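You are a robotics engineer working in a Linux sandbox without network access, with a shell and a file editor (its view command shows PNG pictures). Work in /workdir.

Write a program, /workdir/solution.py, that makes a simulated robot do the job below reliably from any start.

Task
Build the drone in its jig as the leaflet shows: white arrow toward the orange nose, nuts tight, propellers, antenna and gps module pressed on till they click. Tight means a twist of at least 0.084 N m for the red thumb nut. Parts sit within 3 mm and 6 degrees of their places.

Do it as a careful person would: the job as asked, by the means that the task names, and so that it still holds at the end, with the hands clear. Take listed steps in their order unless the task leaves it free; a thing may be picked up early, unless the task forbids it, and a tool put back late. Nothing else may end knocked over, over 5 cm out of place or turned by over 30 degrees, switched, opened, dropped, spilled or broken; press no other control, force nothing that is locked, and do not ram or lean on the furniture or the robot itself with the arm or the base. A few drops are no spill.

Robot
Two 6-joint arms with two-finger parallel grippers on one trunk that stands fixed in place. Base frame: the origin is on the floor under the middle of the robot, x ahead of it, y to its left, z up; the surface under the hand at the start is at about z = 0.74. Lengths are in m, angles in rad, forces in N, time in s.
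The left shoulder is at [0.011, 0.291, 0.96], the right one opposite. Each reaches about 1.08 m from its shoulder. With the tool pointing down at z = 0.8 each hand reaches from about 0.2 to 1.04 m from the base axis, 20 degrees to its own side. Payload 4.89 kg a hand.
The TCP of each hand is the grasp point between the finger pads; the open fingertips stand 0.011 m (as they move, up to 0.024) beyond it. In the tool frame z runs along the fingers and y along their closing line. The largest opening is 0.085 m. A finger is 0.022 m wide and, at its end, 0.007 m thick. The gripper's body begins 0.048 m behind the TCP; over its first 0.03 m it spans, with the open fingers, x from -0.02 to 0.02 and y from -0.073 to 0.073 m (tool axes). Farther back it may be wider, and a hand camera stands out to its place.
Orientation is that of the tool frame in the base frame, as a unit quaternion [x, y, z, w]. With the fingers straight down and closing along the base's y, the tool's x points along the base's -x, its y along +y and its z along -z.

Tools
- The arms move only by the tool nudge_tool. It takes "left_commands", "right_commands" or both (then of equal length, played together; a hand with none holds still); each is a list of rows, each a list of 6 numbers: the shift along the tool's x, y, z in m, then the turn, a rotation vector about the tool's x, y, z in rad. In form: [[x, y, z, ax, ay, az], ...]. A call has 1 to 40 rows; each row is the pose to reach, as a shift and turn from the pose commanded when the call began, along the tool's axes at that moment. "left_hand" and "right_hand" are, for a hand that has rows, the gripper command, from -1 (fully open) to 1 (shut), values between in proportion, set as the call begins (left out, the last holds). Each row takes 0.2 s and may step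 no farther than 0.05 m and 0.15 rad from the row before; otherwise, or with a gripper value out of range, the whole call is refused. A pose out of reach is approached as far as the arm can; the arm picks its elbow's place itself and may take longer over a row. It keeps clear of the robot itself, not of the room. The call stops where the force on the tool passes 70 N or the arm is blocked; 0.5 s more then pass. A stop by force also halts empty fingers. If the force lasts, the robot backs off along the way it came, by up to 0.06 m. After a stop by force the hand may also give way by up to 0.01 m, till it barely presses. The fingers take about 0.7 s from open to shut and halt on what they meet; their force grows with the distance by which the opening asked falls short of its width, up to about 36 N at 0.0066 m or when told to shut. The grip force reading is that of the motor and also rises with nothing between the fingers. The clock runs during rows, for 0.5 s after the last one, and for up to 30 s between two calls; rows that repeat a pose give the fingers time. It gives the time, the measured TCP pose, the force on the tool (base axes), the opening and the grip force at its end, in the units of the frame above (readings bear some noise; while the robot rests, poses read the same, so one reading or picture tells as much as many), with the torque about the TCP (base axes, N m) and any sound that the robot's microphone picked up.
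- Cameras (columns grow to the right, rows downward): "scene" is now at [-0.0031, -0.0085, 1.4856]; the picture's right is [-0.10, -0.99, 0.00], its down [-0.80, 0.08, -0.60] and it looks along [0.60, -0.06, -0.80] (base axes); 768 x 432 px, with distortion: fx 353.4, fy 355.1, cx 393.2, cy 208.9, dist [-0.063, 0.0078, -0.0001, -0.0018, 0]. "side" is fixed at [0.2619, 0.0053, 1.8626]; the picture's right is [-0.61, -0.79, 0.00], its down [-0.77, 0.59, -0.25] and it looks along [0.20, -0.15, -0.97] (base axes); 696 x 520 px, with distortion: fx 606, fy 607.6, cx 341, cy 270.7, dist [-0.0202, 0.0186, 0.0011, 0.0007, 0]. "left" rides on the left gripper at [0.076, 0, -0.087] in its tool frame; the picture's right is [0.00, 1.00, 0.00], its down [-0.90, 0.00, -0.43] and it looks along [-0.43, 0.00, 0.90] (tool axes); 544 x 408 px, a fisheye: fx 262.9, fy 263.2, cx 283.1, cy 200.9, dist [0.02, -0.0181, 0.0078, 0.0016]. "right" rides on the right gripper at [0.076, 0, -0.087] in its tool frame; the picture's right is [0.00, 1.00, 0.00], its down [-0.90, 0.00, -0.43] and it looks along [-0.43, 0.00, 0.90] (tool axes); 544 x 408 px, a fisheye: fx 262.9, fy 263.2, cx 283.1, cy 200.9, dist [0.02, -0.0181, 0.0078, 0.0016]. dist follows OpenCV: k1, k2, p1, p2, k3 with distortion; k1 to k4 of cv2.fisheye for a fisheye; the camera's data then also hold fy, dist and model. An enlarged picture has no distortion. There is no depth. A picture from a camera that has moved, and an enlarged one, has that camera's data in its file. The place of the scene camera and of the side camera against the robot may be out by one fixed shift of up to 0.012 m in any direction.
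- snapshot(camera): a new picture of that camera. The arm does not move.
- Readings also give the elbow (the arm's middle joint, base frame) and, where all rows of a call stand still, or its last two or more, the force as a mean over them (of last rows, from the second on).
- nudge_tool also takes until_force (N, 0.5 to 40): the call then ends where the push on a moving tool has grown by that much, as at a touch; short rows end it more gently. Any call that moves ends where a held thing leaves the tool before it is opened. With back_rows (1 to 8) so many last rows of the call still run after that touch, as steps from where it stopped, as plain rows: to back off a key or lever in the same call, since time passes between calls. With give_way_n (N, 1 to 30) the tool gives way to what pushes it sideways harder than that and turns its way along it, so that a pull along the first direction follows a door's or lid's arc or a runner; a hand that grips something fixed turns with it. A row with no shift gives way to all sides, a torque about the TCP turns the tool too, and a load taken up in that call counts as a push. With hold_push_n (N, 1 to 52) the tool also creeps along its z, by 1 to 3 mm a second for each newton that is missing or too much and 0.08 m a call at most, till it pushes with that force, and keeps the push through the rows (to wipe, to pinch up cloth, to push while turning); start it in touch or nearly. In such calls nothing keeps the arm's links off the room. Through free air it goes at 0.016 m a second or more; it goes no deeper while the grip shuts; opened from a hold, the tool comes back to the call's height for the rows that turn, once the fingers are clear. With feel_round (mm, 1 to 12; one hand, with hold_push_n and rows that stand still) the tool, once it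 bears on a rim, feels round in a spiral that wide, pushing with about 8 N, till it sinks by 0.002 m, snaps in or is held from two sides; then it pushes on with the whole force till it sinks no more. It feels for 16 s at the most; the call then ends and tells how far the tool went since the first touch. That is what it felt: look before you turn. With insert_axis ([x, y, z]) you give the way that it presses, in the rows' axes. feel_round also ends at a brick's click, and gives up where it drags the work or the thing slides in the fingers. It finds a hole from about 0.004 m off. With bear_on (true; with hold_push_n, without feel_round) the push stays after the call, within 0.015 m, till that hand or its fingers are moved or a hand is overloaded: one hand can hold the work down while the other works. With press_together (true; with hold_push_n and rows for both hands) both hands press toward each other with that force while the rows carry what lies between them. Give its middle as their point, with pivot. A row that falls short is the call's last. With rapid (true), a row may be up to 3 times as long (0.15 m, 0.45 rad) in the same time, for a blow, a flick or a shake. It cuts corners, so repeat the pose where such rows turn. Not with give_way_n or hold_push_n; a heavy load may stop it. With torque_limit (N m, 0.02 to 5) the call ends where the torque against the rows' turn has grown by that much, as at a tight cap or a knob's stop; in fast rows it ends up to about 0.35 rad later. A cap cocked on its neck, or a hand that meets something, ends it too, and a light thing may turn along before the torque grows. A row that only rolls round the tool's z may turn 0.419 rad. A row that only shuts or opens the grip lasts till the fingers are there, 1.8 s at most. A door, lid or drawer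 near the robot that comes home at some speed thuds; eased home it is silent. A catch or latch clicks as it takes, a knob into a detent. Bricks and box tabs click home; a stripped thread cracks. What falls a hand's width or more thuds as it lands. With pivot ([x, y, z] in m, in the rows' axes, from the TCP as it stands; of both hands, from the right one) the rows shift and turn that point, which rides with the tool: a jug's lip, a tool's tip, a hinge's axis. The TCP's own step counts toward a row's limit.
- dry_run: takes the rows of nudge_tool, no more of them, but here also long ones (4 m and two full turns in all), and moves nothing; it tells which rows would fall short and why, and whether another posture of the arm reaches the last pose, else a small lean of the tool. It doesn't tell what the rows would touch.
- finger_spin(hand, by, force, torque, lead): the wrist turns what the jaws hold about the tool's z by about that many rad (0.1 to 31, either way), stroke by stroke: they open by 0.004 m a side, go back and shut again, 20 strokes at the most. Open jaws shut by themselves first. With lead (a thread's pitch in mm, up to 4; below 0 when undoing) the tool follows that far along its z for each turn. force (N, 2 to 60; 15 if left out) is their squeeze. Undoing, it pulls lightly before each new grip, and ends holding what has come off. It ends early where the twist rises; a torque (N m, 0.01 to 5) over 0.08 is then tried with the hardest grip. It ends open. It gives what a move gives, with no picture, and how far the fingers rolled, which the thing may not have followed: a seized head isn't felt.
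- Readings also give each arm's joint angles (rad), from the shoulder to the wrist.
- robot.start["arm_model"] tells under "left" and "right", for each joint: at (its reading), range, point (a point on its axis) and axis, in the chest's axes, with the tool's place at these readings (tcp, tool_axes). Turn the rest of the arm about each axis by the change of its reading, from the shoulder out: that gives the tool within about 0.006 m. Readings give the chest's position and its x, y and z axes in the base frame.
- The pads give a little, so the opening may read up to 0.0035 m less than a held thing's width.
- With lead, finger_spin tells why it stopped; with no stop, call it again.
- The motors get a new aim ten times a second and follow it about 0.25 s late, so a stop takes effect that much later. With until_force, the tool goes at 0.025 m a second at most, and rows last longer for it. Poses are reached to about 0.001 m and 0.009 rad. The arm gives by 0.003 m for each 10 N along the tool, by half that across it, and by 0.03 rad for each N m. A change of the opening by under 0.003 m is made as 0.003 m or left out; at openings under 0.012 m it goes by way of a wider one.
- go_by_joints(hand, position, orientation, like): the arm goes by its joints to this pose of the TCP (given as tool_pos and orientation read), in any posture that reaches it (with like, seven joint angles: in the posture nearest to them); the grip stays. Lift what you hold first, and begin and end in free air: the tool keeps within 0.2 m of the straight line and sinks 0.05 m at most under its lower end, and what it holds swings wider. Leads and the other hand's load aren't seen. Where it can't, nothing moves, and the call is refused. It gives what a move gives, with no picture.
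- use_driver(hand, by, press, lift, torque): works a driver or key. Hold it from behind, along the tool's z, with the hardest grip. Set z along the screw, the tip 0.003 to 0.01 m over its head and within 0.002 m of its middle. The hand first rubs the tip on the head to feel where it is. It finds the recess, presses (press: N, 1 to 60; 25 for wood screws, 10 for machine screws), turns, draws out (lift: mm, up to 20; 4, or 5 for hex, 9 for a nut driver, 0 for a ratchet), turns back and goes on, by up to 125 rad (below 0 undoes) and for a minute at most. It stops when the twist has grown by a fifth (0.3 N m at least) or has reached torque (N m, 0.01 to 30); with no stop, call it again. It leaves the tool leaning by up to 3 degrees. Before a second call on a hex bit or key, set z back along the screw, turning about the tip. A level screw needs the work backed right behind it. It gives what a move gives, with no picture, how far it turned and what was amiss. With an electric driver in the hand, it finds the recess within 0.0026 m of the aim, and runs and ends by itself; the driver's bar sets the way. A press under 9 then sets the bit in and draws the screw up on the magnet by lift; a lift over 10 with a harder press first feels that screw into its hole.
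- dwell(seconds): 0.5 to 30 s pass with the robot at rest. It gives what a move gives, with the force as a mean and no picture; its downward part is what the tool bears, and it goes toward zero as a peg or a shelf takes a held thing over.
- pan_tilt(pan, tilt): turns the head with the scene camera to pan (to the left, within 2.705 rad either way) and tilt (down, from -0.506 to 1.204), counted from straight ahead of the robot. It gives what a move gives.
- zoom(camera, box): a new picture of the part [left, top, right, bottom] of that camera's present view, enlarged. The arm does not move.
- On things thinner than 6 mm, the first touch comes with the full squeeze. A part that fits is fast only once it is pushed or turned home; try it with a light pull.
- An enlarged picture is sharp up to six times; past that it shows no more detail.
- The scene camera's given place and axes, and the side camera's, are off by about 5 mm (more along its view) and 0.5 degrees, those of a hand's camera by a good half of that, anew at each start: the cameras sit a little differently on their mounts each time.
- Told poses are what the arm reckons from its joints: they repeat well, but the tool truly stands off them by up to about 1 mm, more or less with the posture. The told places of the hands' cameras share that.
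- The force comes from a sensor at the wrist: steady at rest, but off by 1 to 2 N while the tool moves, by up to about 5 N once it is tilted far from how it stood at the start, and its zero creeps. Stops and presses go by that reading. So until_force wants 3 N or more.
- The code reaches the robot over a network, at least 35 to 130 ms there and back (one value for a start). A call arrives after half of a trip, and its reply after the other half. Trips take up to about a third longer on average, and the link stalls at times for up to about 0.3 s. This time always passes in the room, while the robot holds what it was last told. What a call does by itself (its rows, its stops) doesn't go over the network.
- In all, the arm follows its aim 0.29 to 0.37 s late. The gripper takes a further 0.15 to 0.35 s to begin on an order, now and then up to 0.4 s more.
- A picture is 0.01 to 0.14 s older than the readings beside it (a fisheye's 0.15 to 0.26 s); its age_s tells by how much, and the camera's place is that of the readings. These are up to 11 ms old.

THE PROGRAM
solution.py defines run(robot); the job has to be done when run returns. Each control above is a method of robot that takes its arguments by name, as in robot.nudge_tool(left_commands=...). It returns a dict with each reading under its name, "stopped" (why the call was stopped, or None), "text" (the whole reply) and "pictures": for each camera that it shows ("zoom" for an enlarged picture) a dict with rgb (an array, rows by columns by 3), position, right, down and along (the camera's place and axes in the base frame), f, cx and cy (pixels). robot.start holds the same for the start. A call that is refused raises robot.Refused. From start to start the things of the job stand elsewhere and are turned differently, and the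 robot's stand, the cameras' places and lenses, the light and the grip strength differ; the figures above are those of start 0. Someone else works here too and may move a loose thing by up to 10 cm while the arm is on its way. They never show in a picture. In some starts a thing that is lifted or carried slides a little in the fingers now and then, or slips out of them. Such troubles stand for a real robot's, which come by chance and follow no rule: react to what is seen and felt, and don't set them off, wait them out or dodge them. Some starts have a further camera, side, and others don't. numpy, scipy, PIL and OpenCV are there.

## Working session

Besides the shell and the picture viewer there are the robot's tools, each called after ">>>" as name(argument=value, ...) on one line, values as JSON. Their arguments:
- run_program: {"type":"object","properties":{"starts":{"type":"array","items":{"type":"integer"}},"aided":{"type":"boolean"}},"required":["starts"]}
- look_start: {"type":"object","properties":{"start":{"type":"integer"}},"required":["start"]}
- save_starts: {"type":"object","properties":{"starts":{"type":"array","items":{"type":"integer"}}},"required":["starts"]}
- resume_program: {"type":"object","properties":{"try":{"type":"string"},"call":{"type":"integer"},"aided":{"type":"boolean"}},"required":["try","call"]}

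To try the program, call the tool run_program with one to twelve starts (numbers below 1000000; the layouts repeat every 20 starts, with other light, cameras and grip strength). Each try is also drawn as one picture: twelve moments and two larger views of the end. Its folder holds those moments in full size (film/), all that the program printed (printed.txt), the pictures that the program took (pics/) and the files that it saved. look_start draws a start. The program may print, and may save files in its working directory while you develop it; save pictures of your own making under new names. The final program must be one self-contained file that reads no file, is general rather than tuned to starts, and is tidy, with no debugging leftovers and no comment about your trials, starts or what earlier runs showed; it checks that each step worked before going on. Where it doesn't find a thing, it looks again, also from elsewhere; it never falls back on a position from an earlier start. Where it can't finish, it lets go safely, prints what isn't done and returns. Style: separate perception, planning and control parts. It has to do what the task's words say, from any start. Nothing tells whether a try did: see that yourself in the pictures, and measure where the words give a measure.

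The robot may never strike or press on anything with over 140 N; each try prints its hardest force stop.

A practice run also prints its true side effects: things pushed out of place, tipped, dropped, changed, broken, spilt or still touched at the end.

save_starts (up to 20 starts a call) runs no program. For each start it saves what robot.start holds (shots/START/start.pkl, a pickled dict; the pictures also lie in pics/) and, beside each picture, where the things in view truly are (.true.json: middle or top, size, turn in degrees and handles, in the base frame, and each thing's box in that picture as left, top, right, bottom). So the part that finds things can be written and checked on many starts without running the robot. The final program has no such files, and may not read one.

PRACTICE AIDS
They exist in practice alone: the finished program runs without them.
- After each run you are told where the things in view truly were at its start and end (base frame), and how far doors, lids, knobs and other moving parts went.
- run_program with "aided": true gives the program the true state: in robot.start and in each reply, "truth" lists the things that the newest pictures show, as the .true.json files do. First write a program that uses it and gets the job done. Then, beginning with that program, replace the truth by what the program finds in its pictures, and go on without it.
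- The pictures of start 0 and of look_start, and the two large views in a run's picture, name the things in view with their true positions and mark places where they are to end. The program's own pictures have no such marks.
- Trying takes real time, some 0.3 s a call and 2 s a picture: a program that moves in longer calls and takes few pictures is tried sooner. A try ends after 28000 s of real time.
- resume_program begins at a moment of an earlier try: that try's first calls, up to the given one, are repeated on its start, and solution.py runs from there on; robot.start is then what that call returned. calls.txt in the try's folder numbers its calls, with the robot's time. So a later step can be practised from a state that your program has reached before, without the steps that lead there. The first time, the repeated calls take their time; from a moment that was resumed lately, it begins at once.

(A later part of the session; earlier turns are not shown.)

```bash
cd /workdir && cat src/b_kit.py
```

```text
# ======================================================================================
# The kit: shapes of the parts and their places as the leaflet shows them
# ======================================================================================

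TABLE_Z = 740.0
MAT_Z = 750.0
BOLT, PIN = 31.82, 15.18            # half the spacing of the outer bolts and the inner pins
BOLT_TOP, PIN_TOP = 55.4, 41.5      # over the mat
CORNERS = [(1, 1), (-1, 1), (-1, -1), (1, -1)]
MOTOR_X = 62.45                     # from an arm's outer hole to its motor
SOCKET_X = 18.9                     # from the tail mount's sleeves to its antenna socket
QUARTERS = [k * np.pi / 2 for k in range(4)]
ALL_ROUND = [k * np.pi / 12 for k in range(24)]
MAX_OPENING = 85.0
LEANS = (0.0, 0.15, -0.15, 0.3, -0.3)       # of the hand, to reach far or to pass something
STEEP = (0.55, -1.0)                        # the most that the hand can lean close to the mat


@dataclass
class Solid:
    """A convex upright prism; with a bottom and a top for each corner, a warped sheet."""
    outline: np.ndarray
    bottom: float
    top: float
    colour: str

    @cached_property
    def corners(self):
        return np.vstack([at_height(self.outline, self.bottom), at_height(self.outline, self.top)])


def tip_length(opening):
    """How far the fingertips stand beyond the TCP."""
    return float(np.interp(opening, [0, 17, 30, 42, 64, 85], [24.1, 24.2, 23.6, 22.2, 17.9, 10.8]))


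def gripper_solids(opening):
    """The fingers and the gripper's body, in tool axes."""
    tip, y = tip_length(opening), opening / 2
    solids = [Solid(rectangle(-22, 22, -opening / 2 - 35, opening / 2 + 35), -95, -48, None)]
    for s in (-1, 1):
        solids += [Solid(rectangle(-11.3, 11.3, y, y + 8) * [1, s], tip - 20, tip, None),
                   Solid(rectangle(-11.3, 11.3, y, y + 13) * [1, s], tip - 38, tip - 20, None),
                   Solid(rectangle(-15, 15, y + 0.5, y + 22) * [1, s], tip - 52, tip - 38, None),
                   Solid(rectangle(-20, 20, min(y + 0.5, 7 + y / 2), y + 40) * [1, s], -50, tip - 48, None)]
    return solids


def tool_down(position, side):
    """Fingers straight down at position, with the camera standing toward side."""
    return shift(*position) @ spin(side) @ pose(turn=(np.pi, 0, 0))


@dataclass
class Grip:
    """A way to take a part."""
    tool: np.ndarray    # in the part's axes
    width: float
    lean: float         # of the hand against the part's axis, toward its camera
    cost: float
    lift: float         # how much higher the fingers may stay if something is in the way
    mounts: bool = True     # whether the part can be mounted in this grip, or only be put aside


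def grips(tips, width, sides, leans=LEANS, cost=0.0, lift=2.0, rise=0.0):
    """Grips with the middle between the fingertips at tips; leaning fingers rise to spare their corners."""
    return [Grip(shift(*tips) @ tool_down((0, 0, rise * abs(np.sin(angle))), side) @ pitch(-angle)
                 @ shift(z=-tip_length(width)), width, angle, cost + 9 * abs(angle), lift + 4 * abs(angle))
            for side in sides for angle in leans]


def pinches(middle, width, sides, cost=0.0):
    """Grips from above, from below and from between, for a part that has fallen over."""
    return [Grip(shift(*middle) @ tool_down((0, 0, 0), side) @ pitch(-angle) @ shift(z=4 - tip_length(width)), width,
                 angle, cost + 3 + 9 * abs(angle) + 25 * abs(angle - np.clip(angle, *sorted(STEEP))), 5, mounts=False)
            for side in sides for angle in np.arange(-12, 13) / 4]


class Shape:
    """A part's solids (for colour and cover) and its sharp edges (for measuring)."""

    def __init__(self, name, key, count=1, symmetry=1, rest=0.0, topples=False):
        self.name, self.count, self.symmetry = name, count, symmetry
        self.topples = topples                                      # whether a light knock lays it on its side
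        self.rest = rest                                            # usual height over the mat
        self.key_colour, self.key_point, self.key_radius = key      # its most telling patch
        self.solids, self.grips = [], []
        self.leans = [0.0]                                          # usual pitches at rest
        self.points, self.tangents, self.rods = np.zeros((0, 3)), np.zeros((0, 3)), np.zeros((0, 7))

    def solid(self, outline, bottom, top, colour):
        self.solids.append(Solid(np.asarray(outline, float), bottom, top, colour))

    def edge(self, points, tangents):
        self.points = np.vstack([self.points, points])
        self.tangents = np.vstack([self.tangents, tangents])

    def ring(self, x, y, z, radius):
        around = circle(0, 0, 1, int(np.clip(5 * radius, 12, 36)))
        self.edge(at_height([x, y] + radius * around, z), at_height(turned(around, np.pi / 2), 0))

    def path(self, corners, z, closed=False):
        corners = at_height(corners, z)
        for a, b in zip(corners, np.roll(corners, -1, axis=0) if closed else corners[1:]):
            length = np.linalg.norm(b - a)
            count = max(2, int(length / 2.5))
            share = (np.arange(count)[:, None] + 0.5) / count
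            self.edge(a + share * (b - a), np.tile((b - a) / length, (count, 1)))

    def rod(self, start, end, radius):
        """The two sides of a cylinder, wherever it is seen from."""
        way = np.subtract(end, start)
        length = np.linalg.norm(way)
        self.rods = np.vstack([self.rods, [np.r_[point, way / length, s * radius] for s in (-1, 1)
                                           for point in np.linspace(start, end, max(3, int(length / 2)))]])

    def post(self, x, y, bottom, top, radius):
        self.rod((x, y, bottom), (x, y, top), radius)

    def edges(self, eye):
        """Edge points and their directions as seen from eye (in the part's axes)."""
        middles, axes, radius = self.rods[:, :3], self.rods[:, 3:6], self.rods[:, 6:]
        across = np.cross(axes, eye - middles)
        distance = np.linalg.norm(across, axis=1, keepdims=True) + 1e-9
        sine, across = np.minimum(np.abs(radius) / distance, 1), across / distance
        sides = middles + radius * np.sqrt(1 - sine ** 2) * across + np.abs(radius) * sine * np.cross(across, axes)
        return np.vstack([self.points, sides]), np.vstack([self.tangents, axes])

    @cached_property
    def corners(self):
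        return np.vstack([solid.corners for solid in self.solids])

    @cached_property
    def middle(self):
        return (self.corners.min(axis=0) + self.corners.max(axis=0)) / 2

    @cached_property
    def stubby(self):
        """Whether its edges lie too close together to show a slight tilt."""
        return np.ptp(np.vstack([self.points, self.rods[:, :3]]), axis=0).max() < 20


def add_star(shape, bottom, top, colour):
    """The outline that the three plates share: a square with four diagonal tabs."""
    half, tab, reach, bevel = 22.85, 8.0, 53.4, 5.2
    end = np.array([(reach - bevel, -tab), (reach, bevel - tab), (reach, tab - bevel), (reach - bevel, tab)])
    notch = half - tab * np.sqrt(2)
    quarter = np.vstack([[half, notch], turned(end, np.pi / 4), [notch, half]])
    shape.path(np.vstack([turned(quarter, a) for a in QUARTERS]), top, closed=True)
    shape.solid(rectangle(-half, half, -half, half), bottom, top, colour)
    for angle in (np.pi / 4, -np.pi / 4):
        shape.solid(turned(np.vstack([end, -end]), angle), bottom, top, colour)


def make_frame():
    shape = Shape("base plate", ("orange", (33, 0, 13), 10))
    add_star(shape, 10, 13, "grey")
    nose = [(22.85, -11), (33.8, -11), (46.7, 0), (33.8, 11), (22.85, 11)]
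    shape.solid(nose, 10, 13, "orange")
    shape.path(nose, 13)
    for sx, sy in CORNERS:
        shape.solid(circle(sx * BOLT, sy * BOLT, 1.9, 8), 13, BOLT_TOP - 1, None)
        shape.solid(circle(sx * PIN, sy * PIN, 1.5, 8), 13, PIN_TOP - 1, None)
        shape.post(sx * BOLT, sy * BOLT, 20, BOLT_TOP - 12, 1.87)
        shape.post(sx * BOLT, sy * BOLT, BOLT_TOP - 9, BOLT_TOP - 2, 1.98)
        shape.post(sx * PIN, sy * PIN, 19, PIN_TOP - 3, 1.5)
    return shape


def make_arm():
    """Origin: the underside of the outer hole; x runs to the motor."""
    shape = Shape("motor arm", ("purple", (MOTOR_X, 0, 16), 11), count=4, rest=13, topples=True)
    side = np.array([(-34.9, 0), (-27.5, 6.92), (44.5, 6.92), (54.4, 12.9), (68.4, 12.9), (76.35, 5.94)])
    other = side[::-1] * [1, -1]
    clip = rectangle(12.7, 17.7, -3.5, 3.5)
    shape.solid(circle(MOTOR_X, 0, 8.2), -13, 0, "grey")
    shape.solid(np.vstack([side[:3], other[3:5]]), 0, 5, "grey")
    shape.solid(np.vstack([side[2:], other[:4]]), 0, 5, "grey")
    shape.solid(clip, 5, 6.75, "white")
    shape.solid(circle(MOTOR_X, 0, 11.7), 8.3, 19, "purple")
    shape.solid(circle(MOTOR_X, 0, 2.5, 8), 19, 28.5, None)
    for z in (0, 5):
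        shape.path(np.vstack([side, other[:-1]]), z, closed=True)
    shape.path(clip, 6.75, closed=True)
    shape.ring(0, 0, 5, 2.57)
    shape.ring(-23.52, 0, 5, 2.1)
    shape.post(MOTOR_X, 0, 9.5, 17.5, 11.7)
    shape.post(MOTOR_X, 0, 21.5, 26.5, 2.48)
    for z, radius in ((8.3, 11.7), (18.66, 11.7), (19.64, 9.44), (20.77, 5.48), (29, 1.59)):
        shape.ring(MOTOR_X, 0, z, radius)
    shape.leans = [0.0, -0.14, -0.3]
    for x, width, cost in ((31, 13.8, 0), (20, 13.8, 1), (8, 13.8, 2), (61.4, 25.8, 4), (-12, 13.8, 8)):
        for toward, extra in ((np.pi, 0), (0, 8)):
            shape.grips += grips((x, 0, -3), width, [toward], cost=cost + extra, lift=4)
    for z in (15.5, 18):
        shape.grips += pinches((MOTOR_X, 0, z), 23.4, ALL_ROUND[::3])
    shape.grips += pinches((31, 0, 2.5), 13.8, (0, np.pi))
    return shape


def make_plate(name, key, colour):
    shape = Shape(name, key, symmetry=4, rest=9)
    add_star(shape, 0, 2.5, colour)
    for sx, sy in CORNERS:
        shape.ring(sx * BOLT, sy * BOLT, 2.5, 2.55)
    shape.grips = grips((0, 0, -4.5), 45.7, QUARTERS, lift=3)
    for angle in ALL_ROUND[3::6]:
        shape.grips += pinches((*turned((42, 0), angle), 1), 16, (angle, angle + np.pi), cost=4)
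    return shape


def make_clamp():
    shape = make_plate("clamp plate", ("silver", (0, 0, 2.5), 22), "silver")
    for sx, sy in CORNERS:
        shape.ring(sx * PIN, sy * PIN, 2.5, 2.03)
    return shape


def make_top():
    shape = make_plate("top plate", ("yellow", (0, 0, 7), 16), "grey")
    for angle in QUARTERS:
        shape.solid(turned(rectangle(12.7, 15.8, -15.8, 15.8), angle), 2.5, 6, "yellow")
    shape.path(rectangle(-15.8, 15.8, -15.8, 15.8), 7, closed=True)
    shape.path(rectangle(-12.72, 12.72, -12.72, 12.72), 6, closed=True)
    return shape


def add_grommets(shape):
    for sx, sy in CORNERS:
        shape.solid(circle(sx * PIN, sy * PIN, 3.36, 12), 5, 9, "white")
        shape.solid(circle(sx * PIN, sy * PIN, 1.9, 8), 8.9, 9, None)
        shape.ring(sx * PIN, sy * PIN, 9, 3.36)
        shape.ring(sx * PIN, sy * PIN, 9, 1.94)


def make_speed_controller():
    shape = Shape("speed controller", ("blue", (0, 0, 6), 20))
    half = 20.85
    shape.solid(np.vstack([turned([(half, -18), (half, 18)], a) for a in QUARTERS]), 3.5, 5.1, "blue")
    shape.solid(rectangle(-10.5, 10.5, -20.5, 20.5), 5.1, 7.5, "blue")
    shape.solid(rectangle(-28.5, -21.5, -8, 8), 2.5, 7.5, "yellow")
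    for angle in QUARTERS:
        shape.path(turned([(half, -17), (half, 17)], angle), 5.1)
    for y in range(-8, 9, 4):
        shape.path(rectangle(16.8, 20, y - 1.4, y + 1.4), 5.15, closed=True)
    add_grommets(shape)
    shape.grips = grips((0, 0, 1.2), 2 * half, (0, np.pi), lift=1) + pinches((0, 0, 5), 2 * half, (0, np.pi))
    return shape


def make_flight_controller():
    shape = Shape("flight controller", ("green", (0, 0, 5), 18))
    half = 18.85
    arrow = [(-2, -2.55), (7.9, -2.55), (7.9, -7.05), (17.5, 0), (7.9, 7.05), (7.9, 2.55), (-2, 2.55)]
    chip, socket = rectangle(-15.9, -5.9, -5, 5), rectangle(-6, 6, 12.9, 18.8)
    shape.solid(rectangle(-half, half, -half, half), 3.3, 4.9, "green")
    shape.solid(arrow[2:5], 4.9, 5.1, "white")
    shape.solid(rectangle(-2, 7.9, -2.55, 2.55), 4.9, 5.1, "white")
    shape.solid(chip, 4.9, 6.1, "grey")
    shape.solid(socket, 4.9, 8, "white")
    shape.solid(rectangle(-4.2, 4.2, -18.8, -12.2), 4.9, 8, "silver")
    for angle in QUARTERS:
        shape.path(turned([(half, -12), (half, 12)], angle), 4.9)
    for outline, z in ((arrow, 5.2), (chip, 6.1), (socket, 8)):
        shape.path(outline, z, closed=True)
    add_grommets(shape)
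    shape.grips = grips((0, 0, 1.2), 2 * half, QUARTERS, lift=1) + pinches((0, 0, 5), 2 * half, QUARTERS)
    return shape


def make_bracket(name, colour, width):
    """Camera pod and tail mount: two sleeves, with the origin between them, carry a block on webs."""
    shape = Shape(name, (colour, (18, 0, 22), 12))
    for s in (-1, 1):
        shape.solid(np.array([(8, 11), (12, 12.5), (4.5, 29.5), (1.2, 27.5)]) * [1, s], 0, 20, colour)
        shape.solid(circle(0, s * BOLT, 5.16, 12), 0, 24, colour)
        shape.ring(0, s * BOLT, 24, 5.16)
        shape.ring(0, s * BOLT, 24, 2.45)
        shape.post(0, s * BOLT, 3, 22, 5.16)
    for side, cost in ((np.pi, 0), (0, 3)):
        for angle in LEANS:
            shape.grips += grips((25 + 10 * abs(angle), 0, 8), width, [side], [angle], cost, lift=4, rise=4)
    for z in (6, 16):
        shape.grips += pinches((26, 0, z), width, (0, np.pi))
    for s in (-1, 1):
        shape.grips += pinches((0, s * (BOLT + 7), 14), 10.3, (np.pi / 2, -np.pi / 2), cost=8)
    return shape


def make_pod():
    shape = make_bracket("camera pod", "orange", 25.8)
    shape.solid(rectangle(8.5, 28.3, -12.4, 12.4), 1.0, 23.3, "orange")
    shape.solid(rectangle(28.3, 31.3, -6.3, 6.3), 9, 20.5, None)
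    for z in (2.6, 21.85):
        for x in (10, 26.8):
            shape.rod((x, -9, z), (x, 9, z), 2)
        for y in (-10.87, 10.87):
            shape.rod((13, y, z), (25, y, z), 2)
    lens, around = shift(33.37, 0, 15.23) @ pitch(np.pi / 2 - 0.31), circle(0, 0, 1, 30)
    shape.edge(apply(lens, at_height(6.88 * around, 0)), at_height(turned(around, np.pi / 2), 0) @ lens[:3, :3].T)
    return shape


def make_tail():
    shape = make_bracket("tail mount", "teal", 23.8)
    shape.solid(rectangle(8, 27.82, -11.92, 11.92), 0, 21.9, "teal")
    shape.ring(SOCKET_X, 0, 21.9, 3.47)
    for x in (8, 27.82):
        shape.path([(x, -8), (x, 8)], 21.9)
    for y in (-11.92, 11.92):
        shape.path([(11, y), (25, y)], 21.9)
    return shape


def make_nut():
    shape = Shape("thumb nut", ("red", (0, 0, 8), 6.5), count=4, symmetry=0, topples=True)
    shape.solid(circle(0, 0, 4, 8), 0, 2.5, "red")
    shape.solid(circle(0, 0, 6.5), 2.5, 11, "red")
    for z, radius in ((11, 2.29), (10.85, 6.55), (2.4, 6.75), (0, 4), (0, 2.29)):
        shape.ring(0, 0, z, radius)
    shape.post(0, 0, 4, 10, 6.88)
    shape.grips = grips((0, 0, 2.5), 13.2, ALL_ROUND, leans=[0.0]) + pinches((0, 0, 8), 13.2, ALL_ROUND)
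    return shape


def make_gps():
    shape = Shape("gps module", ("white", (0, 0, 12), 13), symmetry=4)
    body, patch = rectangle(-12.4, 12.4, -12.4, 12.4), rectangle(-9, 9, -9, 9)
    shape.solid(body, 0, 13.4, "white")
    shape.solid(patch, 13.9, 14, "tan")
    for outline, z in ((body, 0.5), (body, 13.4), (patch, 14)):
        shape.path(outline, z, closed=True)
    shape.ring(0, 0, 14.45, 1.12)
    shape.grips = grips((0, 0, 6.5), 25, QUARTERS, lift=1.5, rise=4) + pinches((0, 0, 9), 25, QUARTERS)
    return shape


def make_antenna():
    shape = Shape("antenna", ("red", (0, 0, 59), 8), symmetry=0, topples=True)
    shape.solid(circle(0, 0, 3, 8), 0, 13, None)
    shape.solid(circle(0, 0, 2.48, 8), 13, 48, "grey")
    shape.solid(circle(0, 0, 7.9), 48, 66, "red")
    shape.solid(circle(0, 0, 6), 66, 68, "red")
    shape.post(0, 0, 17, 46, 2.48)
    shape.post(0, 0, 49, 65, 7.9)
    for z, radius in ((48, 7.9), (66, 7.9), (68, 6)):
        shape.ring(0, 0, z, radius)
    shape.grips = grips((0, 0, 49), 15.8, ALL_ROUND, LEANS + STEEP, rise=4) + pinches((0, 0, 57), 15.8, ALL_ROUND)
    return shape


def make_propeller(colour, handedness):
    shape = Shape(f"{colour} propeller", (colour, (0, 0, 9), 28), count=2, symmetry=3)
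    along = (8.5, 13, 19, 26, 34, 42, 47, 50)
    rims = [(np.c_[along, handedness * np.array(across)], np.array(z)) for across, z in (
        ((3.55, 4.66, 5.75, 6.0, 5.3, 3.85, 2.33, 0.55), (6.1, 7.05, 7.55, 7.3, 6.75, 6.13, 5.7, 5.25)),
        ((-2.9, -4.36, -5.85, -6.1, -5.6, -4.75, -3.76, -2.57), (2.6, 1.9, 1.4, 1.75, 2.5, 3.33, 3.9, 4.35)))]
    blade, heights = (np.concatenate([upper, lower[::-1]]) for upper, lower in zip(*rims))
    shape.grips = grips((0, 0, 8.5), 14.9, ALL_ROUND, LEANS[:3], lift=1, rise=8) + pinches((0, 0, 13), 14.9, ALL_ROUND)
    for angle in ALL_ROUND[::8]:
        shape.solid(turned(blade * (1, 0.6), angle), 3.8, 5.2, colour)
        shape.solid(turned(blade, angle), heights, heights, colour)
        for rim, z in rims:
            shape.path(turned(rim, angle), z)
        shape.grips += pinches((*turned((27, 0), angle), 4.5), 12.2, (angle, angle + np.pi), cost=8)
    shape.solid(circle(0, 0, 7.46), 0, 15.2, colour)
    shape.solid(circle(0, 0, 3.44, 12), 16.4, 16.5, None)
    shape.post(0, 0, 8, 14.5, 7.46)
    for z, radius in ((16.5, 3.44), (15.2, 7.46), (10.8, 7.46), (0, 7.46)):
        shape.ring(0, 0, z, radius)
    return shape


FRAME, ARM, CLAMP, TOP = make_frame(), make_arm(), make_clamp(), make_top()
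SPEED, FLIGHT, POD, TAIL = make_speed_controller(), make_flight_controller(), make_pod(), make_tail()
NUT, GPS, ANTENNA = make_nut(), make_gps(), make_antenna()
PINK, YELLOW = make_propeller("pink", 1), make_propeller("yellow", -1)
PARTS = [ARM, TOP, CLAMP, SPEED, FLIGHT, POD, TAIL, ANTENNA, NUT, GPS, PINK, YELLOW]


@dataclass(eq=False)
class Place:
    """Where a part goes: its seat in the axes of the part that carries it."""
    shape: Shape
    carrier: "Place"
    seat: np.ndarray
    depth: float                # how far above its seat the part meets its bolt, shaft or socket
    fastening: str = "rest"     # rest, screw or click
    item: "Item" = None


def leaflet(base):
    """The leaflet's steps after the first; the places of one step may be filled in any order."""
    def on_bolts(shape, z, x=0.0, y=0.0, angle=0.0, top=BOLT_TOP, fastening="rest"):
        return Place(shape, base, shift(x, y, z) @ spin(angle), top - z, fastening)

    arms = [on_bolts(ARM, 13, sx * BOLT, sy * BOLT, np.arctan2(sy, sx)) for sx, sy in CORNERS]
    tail, top = on_bolts(TAIL, 20.5, -BOLT, angle=np.pi), on_bolts(TOP, 44.5)
    return [arms,
            [on_bolts(CLAMP, 18)],
            [on_bolts(SPEED, 20.5, top=PIN_TOP)],
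            [on_bolts(FLIGHT, 29.5, top=PIN_TOP)],
            [on_bolts(POD, 20.5, BOLT), tail],
            [top],
            [on_bolts(NUT, 47, sx * BOLT, sy * BOLT, fastening="screw") for sx, sy in CORNERS],
            [Place(GPS, top, shift(z=2.5), 4.5, "click")],
            [Place(ANTENNA, tail, shift(SOCKET_X, 0, 7.5), 14.4, "click")],
            [Place(shape, arm, shift(MOTOR_X, 0, 20.8), 8.2, "click")
             for shape, arm in zip([PINK, YELLOW, PINK, YELLOW], arms)]]
```

```bash
cd /workdir && cat src/c_perception.py | sed -n 1,330p
```

```text
# ======================================================================================
# Perception
# ======================================================================================

LEAST_LIKENESS, GOOD_LIKENESS = 0.25, 0.6
SWAY = (0.25, 0.001)    # how far a camera's place and direction may be off from one picture to the next
MAT_TINT = np.array([0.69, 0.86, 1.0], np.float32)
HUES = {        # middle and half width of the hue in degrees, least and greatest saturation
    "red": (0, 13, 0.30, 2), "orange": (24, 11, 0.50, 2), "tan": (29, 14, 0.22, 0.62),
    "yellow": (55, 14, 0.45, 2), "green": (132, 30, 0.20, 2), "teal": (177, 14, 0.30, 2),
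    "blue": (226, 18, 0.43, 2), "purple": (274, 26, 0.18, 2), "pink": (331, 15, 0.25, 2),
    "mat": (205, 16, 0.15, 0.47), "wood": (36, 14, 0.14, 0.62),
}


def ramp(value, middle, width):
    return np.clip((value - middle) / width + 0.5, 0, 1)


class View:
    """One picture with its camera, and the gripper that stands in front of it."""

    def __init__(self, picture, mount, tool, opening, bias=(0, 0, 0)):
        self.rgb = np.asarray(picture["rgb"])
        self.size = np.array(self.rgb.shape[1::-1])
        self.focal = np.array([picture["f"], picture.get("fy", picture["f"])])
        self.centre = np.array([picture["cx"], picture["cy"]])
        self.fisheye = picture["dist"] if picture.get("model") == "fisheye" else None
        self.told = shift(*1000 * np.asarray(picture["position"]) + bias)
        axes = np.array([picture["right"], picture["down"], picture["along"]]).T
        self.told[:3, :3] = Rotation.from_matrix(axes).as_matrix()
        self.mount = mount
        self.tool, self.gripper = tool, gripper_solids(opening)
        self.cache = {}

    @property
    def pose(self):
        return self.told @ self.mount

    @property
    def eye(self):
        return self.pose[:3, 3]

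    def lens(self, local):
        """Pixels of points in the camera's axes."""
        if self.fisheye is None:
            return local[:, :2] / np.maximum(local[:, 2:], 1) * self.focal + self.centre
        off_axis = np.maximum(np.hypot(local[:, 0], local[:, 1]), 1e-9)
        angle = np.arctan2(off_axis, local[:, 2])
        angle = angle * np.polyval(np.r_[self.fisheye[::-1], 1], np.minimum(angle, 1.3) ** 2)
        return local[:, :2] * (angle / off_axis)[:, None] * self.focal + self.centre

    def project(self, points):
        return self.lens(apply(inverse(self.pose), np.atleast_2d(points)))

    def ray(self, pixel):
        return self.pose[:3, :3] @ np.r_[(pixel - self.centre) / self.focal, 1]

    def on_level(self, pixel, z):
        ray = self.ray(pixel)
        return self.eye + ray * (z - self.eye[2]) / ray[2]

    def depth(self, point):
        return apply(inverse(self.pose), point)[2]

    def covers(self, pixels, margin=2):
        return ((pixels >= margin) & (pixels <= self.size - 1 - margin)).all(axis=1)

    def cached(self, key, make):
        if key not in self.cache:
            self.cache[key] = make()
        return self.cache[key]

    def lab(self):
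        return self.cached("lab", lambda: cv2.GaussianBlur(
            cv2.cvtColor(self.rgb.astype(np.float32) / 255, cv2.COLOR_RGB2Lab), (0, 0), 0.9))

    def gain(self):
        """Channel gains that give the mat its true tint and a brightness of one."""
        sample = self.rgb[::6, ::6].astype(np.float32) / 255
        hue, saturation, value = cv2.split(cv2.cvtColor(sample, cv2.COLOR_RGB2HSV))
        mat = (hue > 190) & (hue < 222) & (saturation > 0.18) & (saturation < 0.5) & (value > 0.3)
        if mat.mean() < 0.04:
            return np.full(3, 1.3, np.float32)
        return MAT_TINT / np.median(sample[mat], axis=0)

    def hsv(self, step):
        small = cv2.resize(self.rgb[:self.size[1] // step * step, :self.size[0] // step * step],
                           tuple(self.size // step), interpolation=cv2.INTER_AREA)
        balanced = small.astype(np.float32) / 255 * self.cached("gain", self.gain)
        return cv2.split(cv2.cvtColor(balanced, cv2.COLOR_RGB2HSV))

    def blind(self, step):
        """Where the gripper hides the scene, in the picture reduced by step."""
        mask = np.zeros(tuple(self.size // step)[::-1], np.uint8)
        for solid in self.gripper:
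            fill_hull(mask, (self.project(apply(self.tool, solid.corners)) + 0.5) / step - 0.5, 1)
        return mask > 0

    def colour(self, name, step=1):
        """How much each pixel of the picture, reduced by step, has this colour (0 to 1)."""
        def make():
            hue, saturation, value = self.cached(("hsv", step), lambda: self.hsv(step))
            plain = 1 - ramp(saturation, 0.17, 0.10)
            if name == "grey":
                share = np.maximum(plain * (1 - ramp(value, 0.95, 0.2)), 1 - ramp(value, 0.30, 0.15))
            elif name == "silver":
                share = plain * ramp(value, 0.52, 0.2)
            elif name == "white":
                share = (1 - ramp(saturation, 0.22, 0.14)) * ramp(value, 0.72, 0.3)
            else:
                middle, width, least, most = HUES[name]
                share = ((1 - ramp(np.abs(wrap(hue - middle, 360)), width, 6)) * ramp(value, 0.16, 0.1)
                         * ramp(saturation, least, 0.12) * (1 - ramp(saturation, most, 0.12)))
            return (share * ~self.cached(("blind", step), lambda: self.blind(step))).astype(np.float32)
        return self.cached((name, step), make)


def fill_hull(image, pixels, value):
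    hull = cv2.convexHull(np.round(np.clip(pixels, -4000, 4000) * 8).astype(np.int32))
    cv2.fillConvexPoly(image, hull, value, cv2.LINE_8, 3)


def hidden(points, eye, place, solids):
    """Which points these solids, standing at place, hide from eye."""
    back = inverse(place)
    points, eye = apply(back, points), apply(back, eye)
    way = eye - points
    rise = np.where(np.abs(way[:, 2]) < 1e-6, 1e-6, way[:, 2])
    covered = np.zeros(len(points), bool)
    for solid in (solid for solid in solids if np.max(solid.top - solid.bottom) > 0.3):
        middle = solid.outline.mean(axis=0)
        spokes = solid.outline - middle
        lengths = np.linalg.norm(spokes, axis=1, keepdims=True)
        a, b = (solid.bottom + 0.1 - points[:, 2]) / rise, (solid.top - 0.1 - points[:, 2]) / rise
        enter, leave = np.maximum(np.minimum(a, b), 0.002), np.minimum(np.maximum(a, b), 1)
        starts, ends = (points[:, :2] + way[:, :2] * t[:, None] for t in (enter, leave))
        near = np.linalg.norm((starts + ends) / 2 - middle, axis=1) < (
            lengths.max() + np.linalg.norm(ends - starts, axis=1) / 2)
        test = np.flatnonzero((leave > enter) & near & ~covered)
        if len(test):
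            covered[test] = crosses(middle + spokes * (1 - 0.25 / lengths), starts[test], ends[test])
    return covered


# Rough poses: slide a drawing of the part over the picture's colours.

def slide(view, shape, place, slack):
    """The best likeness of the part within slack of place, at the same height, and that pose."""
    middle = apply(place, shape.key_point)
    depth = view.depth(middle)
    step = max(1, int(round(view.focal[0] / depth / (1.2 if shape.key_radius > 9 else 2.0))))
    scale = view.focal[0] / depth / step
    to_camera = inverse(view.pose) @ place
    outlines = [(view.lens(apply(to_camera, solid.corners)) + 0.5) / step - 0.5 for solid in shape.solids]
    rim, margin = max(2, int(3 * scale)), int(np.ceil(slack * scale))
    corner = np.floor(np.vstack(outlines).min(axis=0)).astype(int) - rim
    size = np.ceil(np.vstack(outlines).max(axis=0)).astype(int) + rim + 1 - corner
    if depth < 40 or size.max() > 600:
        return 0.0, place
    colours = list(dict.fromkeys(solid.colour for solid in shape.solids))
    drawing = np.zeros(size[::-1], np.uint8)
    layers = list(zip(shape.solids, outlines))
    for solid, outline in layers if inverse(to_camera)[2, 3] > 0 else layers[::-1]:
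        fill_hull(drawing, outline - corner, 1 + colours.index(solid.colour))
    unknown = drawing == 1 + (colours + [None]).index(None)
    window = np.array([[1, 0, corner[0] - margin], [0, 1, corner[1] - margin]], float)
    likeness, total = 0.0, 1e-9
    for index, colour in enumerate(colours):
        own = drawing == index + 1
        if colour is None or not own.any():
            continue
        around = (cv2.dilate(own.astype(np.uint8), np.ones((2 * rim + 1,) * 2)) > 0) & ~own & ~unknown
        weight = np.sqrt(own.sum()) * (1.5 if colour == shape.key_colour else 1)
        template = own / own.sum() - 0.8 * around / max(around.sum(), 1)
        patch = cv2.warpAffine(view.colour(colour, step), window, tuple(size + 2 * margin),
                               flags=cv2.INTER_NEAREST | cv2.WARP_INVERSE_MAP)
        likeness = likeness + weight * cv2.matchTemplate(patch, template.astype(np.float32), cv2.TM_CCORR)
        total += weight
    if np.ndim(likeness) == 0:
        return 0.0, place
    _, best, _, where = cv2.minMaxLoc(likeness)
    pixel = view.project(middle)[0] + (np.array(where) - margin) * step
    return best / total, shift(*(view.on_level(pixel, middle[2]) - middle)) @ place


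def turned_about(place, point, turn):
    """The pose turned by a rotation vector (base axes) about a point of the part."""
    pivot = apply(place, point)
    return shift(*pivot) @ pose(turn=turn) @ shift(*-pivot) @ place


def meeting_point(views, points):
    """Where the lines of sight through these points, one for each view, come closest, and by how far they miss it."""
    rays = [point - view.eye for point, view in zip(points, views)]
    across = [np.eye(3) * 1.001 - np.outer(ray, ray) / (ray @ ray) for ray in rays]
    meeting = np.linalg.solve(sum(across), sum(a @ point for a, point in zip(across, points)))
    return meeting, max(np.linalg.norm(a @ (meeting - point)) for a, point in zip(across, points))


def match(views, shape, place, slack):
    """The likeness of a part within slack of place, and its pose; with two views, at the height where both see it."""
    likenesses, places = zip(*(slide(view, shape, place, slack) for view in views))
    point, miss = meeting_point(views, [apply(other, shape.key_point) for other in places])
    return np.mean(likenesses) - 0.03 * miss, shift(*point - apply(place, shape.key_point)) @ place


def polish(views, shape, likeness, place, free=False):
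    """Climb to the best likeness by turning the part; if free, also by tipping it."""
    for angle in (0.1, 0.05, 0.025):
        turns = [place[:3, 2] * angle] if shape.symmetry else []
        turns += [place[:3, axis] * angle * 2 for axis in (0, 1) if free]
        for turn, sign in itertools.product(turns, (1, -1)):
            for _ in range(3):
                tried = match(views, shape, turned_about(place, shape.key_point, sign * turn), 3)
                if tried[0] <= likeness + 0.002:
                    break
                likeness, place = tried
    return likeness, place


def key_patches(view, shape):
    """Middles of the patches that have the part's telling colour and size, the clearest first."""
    z = MAT_Z + shape.rest + shape.key_point[2]
    scale = view.focal[0] / view.depth(view.on_level(view.size / 2, z))
    step = max(1, int(shape.key_radius * scale / 5))
    share, radius = view.colour(shape.key_colour, step), shape.key_radius * scale / step
    peak = cv2.GaussianBlur(share, (0, 0), 0.7 * radius) - cv2.GaussianBlur(share, (0, 0), 1.8 * radius)
    tops = (peak == cv2.dilate(peak, np.ones((int(radius) * 2 + 1,) * 2))) & (peak > 0.05)
    rows, columns = np.nonzero(tops)
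    return [view.on_level((np.array([c, r]) + 0.5) * step - 0.5, z)
            for r, c in sorted(zip(rows, columns), key=lambda rc: -peak[rc])]


@lru_cache(maxsize=None)
def attitudes(shape, most):
    """The ways in which a part may lie, upright or tilted by up to most, with its telling patch at the origin."""
    own = ALL_ROUND[:24 // shape.symmetry] if shape.symmetry else [0.0]
    if most:
        tilted = [pitch(angle) @ spin(turn) for angle in np.arange(1, 9) * np.pi / 8 if angle <= most
                  for turn in own[::1 if len(own) < 12 else 2]]
        turns = [spin(side) @ turn for turn in tilted if np.ptp(apply(turn, shape.corners)[:, 2]) < 90
                 for side in (ALL_ROUND if tilt(turn) < 3 else ALL_ROUND[:2])]
    else:
        turns = [spin(angle) @ pitch(shape.leans[len(shape.leans) // 2]) for angle in own]
    return [turn @ shift(*-np.array(shape.key_point)) for turn in turns]


def lowest(shape, place):
    return apply(place, shape.corners)[:, 2].min()


def recognise(views, shape, places, most, keep):
    """The likeliest poses near these places, as pairs of likeness and pose; most bounds the tilt."""
    best = []
    for likeness, place in sorted((match(views, shape, place, 0.7 * shape.key_radius) for place in places),
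                                  key=lambda tried: -tried[0]):
        if len(best) < keep and all(differ(shape, place, other) > 0.45 for _, other in best):
            best.append((likeness, place))
    best = [polish(views, shape, *tried, free=most > 0) for tried in best]
    eyes = [apply(inverse(place), views[-1].eye) for _, place in best]
    return [tried for tried, eye in zip(best, eyes) if not most or np.arccos(eye[2] / np.linalg.norm(eye)) < most + 0.4]


def differ(shape, place, other):
    """The angle between two poses of a part, as far as its symmetry lets it show."""
    if not shape.symmetry:
        return angle_between(turned_like(place, other), other)
    return min(angle_between(place @ spin(2 * np.pi * k / shape.symmetry), other) for k in range(shape.symmetry))


# Exact poses: draw the part's edges onto the edges in the pictures.

@dataclass
class Fit:
    pose: np.ndarray
    support: float      # share of the visible edge points that lie on an edge of the picture
    mount: np.ndarray = None


def edge_offsets(view, pixels, normals, scales, reach):
    """For each point, the offsets (mm) and strengths of the clearest edges across it."""
    span = int(2.5 * reach * np.median(scales)) + 3
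    offsets = np.arange(-span, span + 0.1, 0.5)
    along = turned(normals, np.pi / 2)[:, None]
    line = (pixels[:, None] + offsets[:, None] * normals[:, None]).astype(np.float32)
    profile = sum(cv2.remap(view.lab(), (line + side * along).astype(np.float32), None, cv2.INTER_LINEAR,
                            borderMode=cv2.BORDER_REPLICATE) for side in (-1.5, 0, 1.5)) / 3
    slope = np.linalg.norm(profile[:, 2:] - profile[:, :-2], axis=2)
    before, here, after = slope[:, :-2], slope[:, 1:-1], slope[:, 2:]
    strength = np.where((here >= before) & (here > after) & (here > 0.8), here, 0)
    exact = offsets[2:-2] + 0.25 * (before - after) / np.minimum(before - 2 * here + after, -1e-6)
    best = np.argsort(-strength, axis=1)[:, :5]
    return (np.take_along_axis(exact, best, 1) / scales[:, None],
            np.minimum(np.take_along_axis(strength, best, 1), 8) ** 2)


def edge_terms(view, shape, place, shown, reach):
    """Edges found near the part's, and how a change of its pose or the camera's mount moves these."""
    to_camera = inverse(view.pose) @ place
    points, tangents = (a[shown] for a in shape.edges(inverse(to_camera)[:3, 3]))
    local = apply(to_camera, points)
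    pixels = view.lens(local)
    along = view.lens(apply(to_camera, points + 0.1 * tangents)) - pixels
    normals = turned(along / np.maximum(np.linalg.norm(along, axis=1, keepdims=True), 1e-9), np.pi / 2)
    offsets, strengths = edge_offsets(view, pixels, normals, view.focal[0] / local[:, 2], reach)
    pull = np.c_[normals, -(normals * local[:, :2]).sum(axis=1) / local[:, 2]]
    own = pull @ to_camera[:3, :3]
    return offsets, strengths, np.c_[own, np.cross(points - shape.middle, own), -pull, -np.cross(local, pull)]


def visible_edges(view, shape, place, others):
    points, tangents = shape.edges(apply(inverse(place), view.eye))
    points = apply(place, points)
    sight = points - view.eye
    end_on = np.abs((tangents @ place[:3, :3].T * sight).sum(axis=1)) > 0.97 * np.linalg.norm(sight, axis=1)
    shown = view.covers(view.project(points)) & ~end_on
    for where, solids in [(place, shape.solids), (view.tool, view.gripper), *others]:
        shown[shown] = ~hidden(points[shown], view.eye, where, solids)
    return shown


def edge_pixels(view, shape, place, others=()):
    points = shape.edges(apply(inverse(place), view.eye))[0]
    return view.project(apply(place, points[visible_edges(view, shape, place, others)]))


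def fit_edges(views, shape, guess, spread, reach=1.2, others=(), mount_spread=(0, 0)):
```

```bash
cd /workdir && cat src/c_perception.py | sed -n 331,620p; cat dev/fv.py | head -40
```

```text
    """The pose near guess, as the last view has it, at which the part's edges lie on those of the pictures.

    spread tells how far off guess may be (sideways, upward, in tilt, in heading); others are the
    poses and solids of things that may hide it.  The views may sway a little against each other;
    with mount_spread, the mount of their camera is corrected as well.
    """
    last, views = views[-1], [copy(view) for view in views]
    sways = [SWAY if len(views) > 1 else (0, 0)] * len(views)
    doubt = np.r_[np.array(spread)[[0, 0, 1, 2, 2, 3]], np.repeat([mount_spread, *sways], 3)] + 1e-7
    firmness, moved, place = np.diag(doubt ** -2.0), np.zeros(len(doubt)), guess
    stages = [r for r in (3.0, 2.0, 1.2, 0.8, 0.5, 0.35, 0.22, 0.15) if r <= reach]
    for stage, width in enumerate(stages):
        if stage in (0, len(stages) - 3):
            shown = [visible_edges(view, shape, place, others) for view in views]
        terms = [(*found, np.c_[slopes, np.kron(own, slopes[:, 6:])])
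                 for view, some, own in zip(views, shown, np.eye(len(views))) if some.any()
                 for *found, slopes in [edge_terms(view, shape, place, some, width)]]
        if not terms:
            return Fit(guess, 0.0)
        offsets, strengths, slopes = (np.vstack(column) for column in zip(*terms))
        change = np.zeros(len(doubt))
        for _ in range(6):
            belief = strengths * np.exp(-0.5 * ((offsets - (slopes @ change)[:, None]) / width) ** 2)
            belief /= belief.sum(axis=1, keepdims=True) + 3
            noise = max(0.3, width) ** 2
            change = np.linalg.solve((slopes.T * belief.sum(axis=1)) @ slopes / noise + firmness,
                                     slopes.T @ (belief * offsets).sum(axis=1) / noise - firmness @ moved)
        moved += change
        place = place @ shift(*shape.middle) @ twist(change[:6]) @ shift(*-shape.middle)
        for view, sway in zip(views, change[12:].reshape(-1, 6)):
            view.mount = view.mount @ twist(change[6:12] + sway)
    mount = last.mount @ twist(moved[6:12])
    pixel = np.mean([view.depth(apply(place, shape.middle)) / view.focal[0] for view in views])
    on_edge = (np.abs(offsets - (slopes @ change)[:, None]) < max(0.22, 0.9 * pixel)) & (strengths > 1.5)
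    support = on_edge.any(axis=1).sum() / max(len(offsets), 45)
    return Fit(last.told @ mount @ inverse(views[-1].pose) @ place, support, mount)


def best_fit(fits):
    return max(fits, key=lambda fit: fit.support, default=Fit(np.eye(4), 0.0))


def locate(views, shape, guess, slack, others=()):
    """The exact pose of a loose part within slack of guess: lying as usual if that fits, else like guess."""
    likeness, rough = polish(views, shape, *match(views, shape, guess, slack))
    if likeness < LEAST_LIKENESS:
        return Fit(guess, 0.0)
    pivot = np.array(shape.key_point)
    level = shift(*apply(rough, pivot)) @ spin(heading(rough))
    usual = best_fit(fit_edges(views, shape, level @ pitch(angle) @ shift(*-pivot),
                               (2, 3, 0.01 if shape.stubby else 0.1, 0.05), 2.0, others)
                     for angle in shape.leans if tilt(guess) < 1)
    if usual.support > 0.78:
        return usual
    tipped = best_fit(fit_edges(views, shape, start, (2, 3, 0.1, 0.05), 2.0, others) for start in (guess, rough))
    return tipped if tipped.support > usual.support + 0.06 else usual


def search(views, shape, near, most, known, others):
    """The exact pose of a part, tilted by up to most and at any height, somewhere near a point in two views."""
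    points = []
    for pair in itertools.product(*(new_patches(view, shape, known)[:6] for view in views)):
        point, miss = meeting_point(views, pair)
        if miss < 0.4 * shape.key_radius and TABLE_Z - 5 < point[2] < MAT_Z + 100:
            points.append(point)
    sightings = []
    for point, bound in itertools.product(sorted(points, key=lambda point: apart(point, near))[:3], (0, most)):
        places = [shift(*point) @ attitude for attitude in attitudes(shape, bound)]
        places = [place for place in places if lowest(shape, place) > TABLE_Z - 0.7 * shape.key_radius]
        sightings += recognise(views, shape, places, bound, keep=6)
    sightings.sort(key=lambda sighting: -sighting[0])
    return best_fit(locate(views, shape, place, 6, others) for _, place in sightings[:8])


def locate_held(view, shape, guess):
    """The pose of a part in the fingers: as it was gripped if that fits, else sunk or swung between the pads."""
    turning = 0.02 if shape.symmetry else 1e-4
    firm = fit_edges([view], shape, guess, (1, 0.3, 0.004 if shape.stubby else 0.04, turning), 2.0)
    if firm.support > 0.7:
        return firm
    pads = view.tool @ shift(z=18)
    slips = [shift(z=-sunk) @ pads @ pitch(angle) @ inverse(pads) @ guess
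             for sunk in (0, 2, 4, 6, 8) for angle in np.linspace(-0.3, 0.3, 7)]
    slips = sorted(slips, key=lambda slip: -slide(view, shape, slip, 1.5)[0])[:10]
    slid = best_fit(fit_edges([view], shape, slip, (1, 1, 0.02 if shape.stubby else 0.08, turning), 2.0)
                    for slip in [guess, *slips])
    return slid if slid.support > firm.support + 0.1 else firm


def locate_seated(view, shape, seat, others):
    """The pose of a part that has been let go in its seat; a propeller may have turned meanwhile."""
    turn = 0.0
    if shape.symmetry == 3:
        turn = max(np.linspace(-1, 1, 41), key=lambda angle: slide(view, shape, seat @ spin(angle), 2)[0])
    return fit_edges([view], shape, seat @ spin(turn), (0.5, 1, 0.02, 0.03), 2.0, others)


def calibrate(views, guess):
    """The base plate's pose and the camera's mount, from pictures taken all around the plate."""
    seen = []
    for view in views:
        _, rough = polish([view], FRAME, *slide(view, FRAME, guess, 12))
        seen.append(fit_edges([view], FRAME, rough, (3, 3, 0.03, 0.05)).pose)

    def misfit(x):
        back = inverse(seen[0] @ twist(x[:6]))
        gaps = [untwist(back @ view.told @ twist(x[6:]) @ inverse(view.pose) @ place)
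                for view, place in zip(views, seen)]
        return np.r_[(np.array(gaps) * [1, 1, 0.5, 100, 100, 200]).ravel(), x[6:] * np.repeat([0.03, 15], 3)]

    x = least_squares(misfit, np.zeros(12)).x
    for view in views:
        view.mount = twist(x[6:])
    return fit_edges(views, FRAME, seen[0] @ twist(x[:6]), (3, 3, 0.002, 0.05), 0.5, mount_spread=(3, 0.006))


# The bench: the mat, the parts on and around it, and whatever else stands there.

@dataclass(eq=False)
class Item:
    shape: Shape
    pose: np.ndarray
    mounted: bool = False
    moves: int = 0      # how often it has been put aside

    @property
    def key(self):
        return apply(self.pose, self.shape.key_point)


def joined(carrier, items):
    """A shape, in the carrier's axes, that has the edges of these items too."""
    shape = copy(carrier.shape)
    for item in items:
        place, rods = inverse(carrier.pose) @ item.pose, item.shape.rods
        shape.edge(apply(place, item.shape.points), item.shape.tangents @ place[:3, :3].T)
        shape.rods = np.vstack([shape.rods, np.c_[apply(place, rods[:, :3]), rods[:, 3:6] @ place[:3, :3].T, rods[:, 6]]])
    return shape


def grid(low, high, cell):
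    """Middles of the cells of a map, indexed by x and y."""
    return np.stack(np.meshgrid(*(np.arange(a, b, cell) for a, b in zip(low, high)), indexing="ij"), axis=-1)


def sample(image, pixels):
    columns, rows = np.clip(np.round(pixels), 0, np.array(image.shape[::-1]) - 1).astype(int).T
    return image[rows, columns]


def find_mat(views, otherwise):
    """The four corners of the blue mat, if the views show it."""
    cells = grid((150, -1000), (1300, 1000), 4.0)
    points, blue = at_height(cells.reshape(-1, 2), MAT_Z), np.zeros(cells.shape[:2], bool)
    for view in views:
        pixels = view.project(points)
        blue |= (view.covers(pixels) & (sample(view.colour("mat"), pixels) > 0.5)).reshape(blue.shape)
    blue = cv2.morphologyEx(blue.astype(np.uint8), cv2.MORPH_OPEN, np.ones((5, 5)))
    count, labels, stats, _ = cv2.connectedComponentsWithStats(cv2.morphologyEx(blue, cv2.MORPH_CLOSE, np.ones((9, 9))))
    if count < 2 or stats[1:, cv2.CC_STAT_AREA].max() < 3000:
        return otherwise
    largest = labels == 1 + stats[1:, cv2.CC_STAT_AREA].argmax()
    return cv2.boxPoints(cv2.minAreaRect(cells[largest].astype(np.float32))).astype(float)


def is_new(view, shape, point, known):
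    """Whether a patch of the part's telling colour, seen at point, belongs to none of the known items."""
    pixel = view.project(point)[0]
    return all(apart(view.on_level(pixel, item.key[2]), item.key) > 0.8 * max(shape.key_radius, item.shape.key_radius) + 2
               for item in known if shape.key_colour in (solid.colour for solid in item.shape.solids))


def new_patches(view, shape, known):
    return [point for point in key_patches(view, shape) if is_new(view, shape, point, known)]


def find_items(views, shape, count, most, known, doubt):
    """The count likeliest parts of this shape, tilted by up to most, besides the known items.

    doubt(shape, point) counts against a sighting at a point.
    """
    def likeliest(sightings):
        found = []
        for merit, likeness, place, view in sorted(sightings, key=lambda sighting: -sighting[0]):
            item = Item(shape, place)
            if likeness > LEAST_LIKENESS and is_new(view, shape, item.key, known + [other for _, other in found]):
                found.append((merit, item))
        return found[:count]

    def sight(view, point, bound):
        pixel = view.project(point)[0]
        places = [shift(*view.on_level(pixel, max(point[2], MAT_Z - lowest(shape, attitude)))) @ attitude
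                  for attitude in attitudes(shape, bound)]
        return [(likeness - 0.1 * (bound > 0) - doubt(shape, apply(place, shape.key_point)), likeness, place, view)
                for likeness, place in recognise([view], shape, places, bound, keep=1)]

    patches = [(view, point) for view in views
               for point in [p for p in new_patches(view, shape, known) if doubt(shape, p) < 1][:count + 12]]
    upright = [sight(view, point, 0)[0] for view, point in patches]
    clear = [item for merit, item in likeliest(upright) if merit > GOOD_LIKENESS]
    if len(clear) == count:
        return clear
    unclear = [patches[k] for k in np.argsort([-sighting[0] for sighting in upright])
               if is_new(patches[k][0], shape, patches[k][1], clear)]
    return [item for _, item in likeliest(sum((sight(*patch, most) for patch in unclear[:8]), upright))]


class Bench:
    """What is where: the items, and a map of the heights around them."""

    CELL = 2.0

    def __init__(self, mat):
        self.mat, self.items = mat, []
        self.misses, self.failed_grips = [], []     # sightings that a close look didn't confirm; tool poses
        self.fallen = set()                         # shapes of which a part may lie in any way
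        self.low = mat.min(axis=0) - 240
        self.cells = grid(self.low, mat.max(axis=0) + 240, self.CELL)
        on_mat = inside(mat, self.cells.reshape(-1, 2)).reshape(self.cells.shape[:2]).astype(np.uint8)
        self.inland = self.CELL * cv2.distanceTransform(on_mat, cv2.DIST_L2, 3)     # distance to the mat's edge
        self.floor = np.where(on_mat, MAT_Z, TABLE_Z).astype(np.float32)
        self.clutter = on_mat == 0

    def doubt(self, shape, point):
        """How much it tells against a sighting that it lies far off the mat, or where a close look found nothing."""
        outside = -cv2.pointPolygonTest(self.mat.astype(np.float32), tuple(map(float, point[:2])), True)
        misses = sum(miss.shape is shape and apart(miss.key, point) < 15 for miss in self.misses)
        return 0.8 * (1 - 0.7 ** misses) + np.interp(outside, [20, 150, 160], [0, 0.19, 1])

    def most_tilt(self, shape):
        return np.pi if shape in self.fallen else 1.7 if shape.topples else 0.8

    def loose(self, shape=None):
        return [item for item in self.items if not item.mounted and shape in (None, item.shape)]

    def covers(self, besides, near):
        """Poses and solids of the other items near a pose: they may hide a part there."""
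        return [(item.pose, item.shape.solids) for item in self.items
                if item is not besides and apart(item.pose, near) < 150]

    def take_stock(self, views, known=()):
        """Find anew all parts that are still needed, besides the known ones."""
        self.items = [item for item in self.items if item.mounted] + list(known)
        for shape in PARTS:
            needed = shape.count - sum(item.shape is shape for item in self.items)
            if needed > 0:
                self.items += find_items(views, shape, needed, self.most_tilt(shape), self.items, self.doubt)
        self.note_clutter(views)

    def note_clutter(self, views):
        """Mark where the nearest picture shows neither bare mat or table nor one of the items."""
        points = np.dstack([self.cells, self.floor]).reshape(-1, 3)
        nearest = np.full(len(points), np.inf)
        for view in views:
            drawn = np.zeros_like(view.blind(2), np.uint8)
            for item in self.items:
                for solid in item.shape.solids:
                    fill_hull(drawn, view.project(apply(item.pose, solid.corners)) / 2, 1)
            pixels, distance = view.project(points), np.linalg.norm(points - view.eye, axis=1)
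            shown = np.flatnonzero(view.covers(pixels) & ~sample(view.blind(2), pixels / 2) & (distance < nearest))
            explained, mat, wood = (sample(image, pixels[shown] / 2) > 0.3 for image in (
                cv2.dilate(drawn, np.ones((5, 5))), view.colour("mat", 2), view.colour("wood", 2)))
            self.clutter.flat[shown] = ~(explained | mat | wood & (self.inland.flat[shown] < 10))
            nearest[shown] = distance[shown]

    def heights(self, besides=()):
        """The height map without some items; clutter is taken to be the taller the wider it is."""
        clutter = cv2.morphologyEx(self.clutter.astype(np.uint8), cv2.MORPH_OPEN, np.ones((2, 2)))
        width = cv2.distanceTransform(cv2.morphologyEx(clutter, cv2.MORPH_CLOSE, np.ones((7, 7))), cv2.DIST_L2, 3)
        tallest = np.where(self.cells[..., 0] < self.mat[:, 0].min(), 0, 200)    # in front lies the room's floor
        heights = self.floor + np.minimum(2.5 * self.CELL * width + 3 * (width > 0), tallest)
        layers = [apply(item.pose, solid.corners) for item in self.items if item not in besides
                  for solid in item.shape.solids]
        drawn = np.zeros_like(self.floor)
        for corners in sorted(layers, key=lambda corners: corners[:, 2].max()):
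            fill_hull(drawn, self.index(corners), corners[:, 2].max())
        return np.maximum(heights, drawn).astype(np.float32)

    def index(self, points):
        return (points[:, 1::-1] - self.low[::-1]) / self.CELL

    def clearance(self, heights, points):
        """How far each point stands above the height map."""
        return points[:, 2] - sample(heights, self.index(points))
# python3 fv.py run n [n ...]   draws the fits made at these call numbers (n:k = only the k-th fit), or the plain view
from lib import *
import glob,os
SH={s.name:s for s in [FRAME]+PARTS}
def loadall(p):
    out=[]
    if not os.path.exists(p): return out
    with open(p,'rb') as f:
        while True:
            try: out.append(pickle.load(f))
            except EOFError: return out
def rundir(r): return sorted(glob.glob(f'/workdir/runs/{r}*'))[0] if '_' not in r else '/workdir/runs/'+r.replace('_','_start') if 'start' not in r else '/workdir/runs/'+r
class Run:
    def __init__(s,r):
        s.d=rundir(r); s.raw={e[0]:e for e in loadall(s.d+'/views.pkl')}; s.fits=loadall(s.d+'/fits.pkl')
        for f in s.fits: f['others']=[(p,SH[n].solids) for p,n in f['others']]
    def view(s,n):
        n=min(s.raw,key=lambda k:abs(k-n-0.1)); _,p,j,m,t,o,b=s.raw[n]; return View({**p,'rgb':cv2.imdecode(j,1)},m,t,o,b)
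if __name__=='__main__':
    ims=[]; k=float(os.environ.get('K',1)); cols=int(os.environ.get('C',3))
    for a in sys.argv[1:]:
        if '_' in a or (len(a)==3 and a[0]=='0') or a[0]=='r': R=Run(a.lstrip('r')); continue
        plain=a.endswith('p'); a=a.rstrip('p')
        n=int(a.split(':')[0]); fs=[f for f in R.fits if f['n']==n]
        if ':' in a: fs=[fs[int(a.split(':')[1])]]
        best={}
        for f in fs:
            if f['shape'] not in best or f['support']>best[f['shape']]['support']: best[f['shape']]=f
        v=R.view(n); im=cv2.resize(v.rgb[...,::-1],None,fx=k,fy=k,interpolation=cv2.INTER_CUBIC).copy()
        if not plain:
            for f in best.values(): draw(v,SH[f['shape']],f['pose'],f['others'],im,k)
        cv2.putText(im,f"{os.path.basename(R.d)} {n} "+' '.join(f"{f['support']:.2f}" for f in best.values()),(25,14),0,0.45,(255,255,0),1)
        ims.append(im)
    mont(ims,'/tmp/a.png',min(cols,len(ims)),label=False)
```

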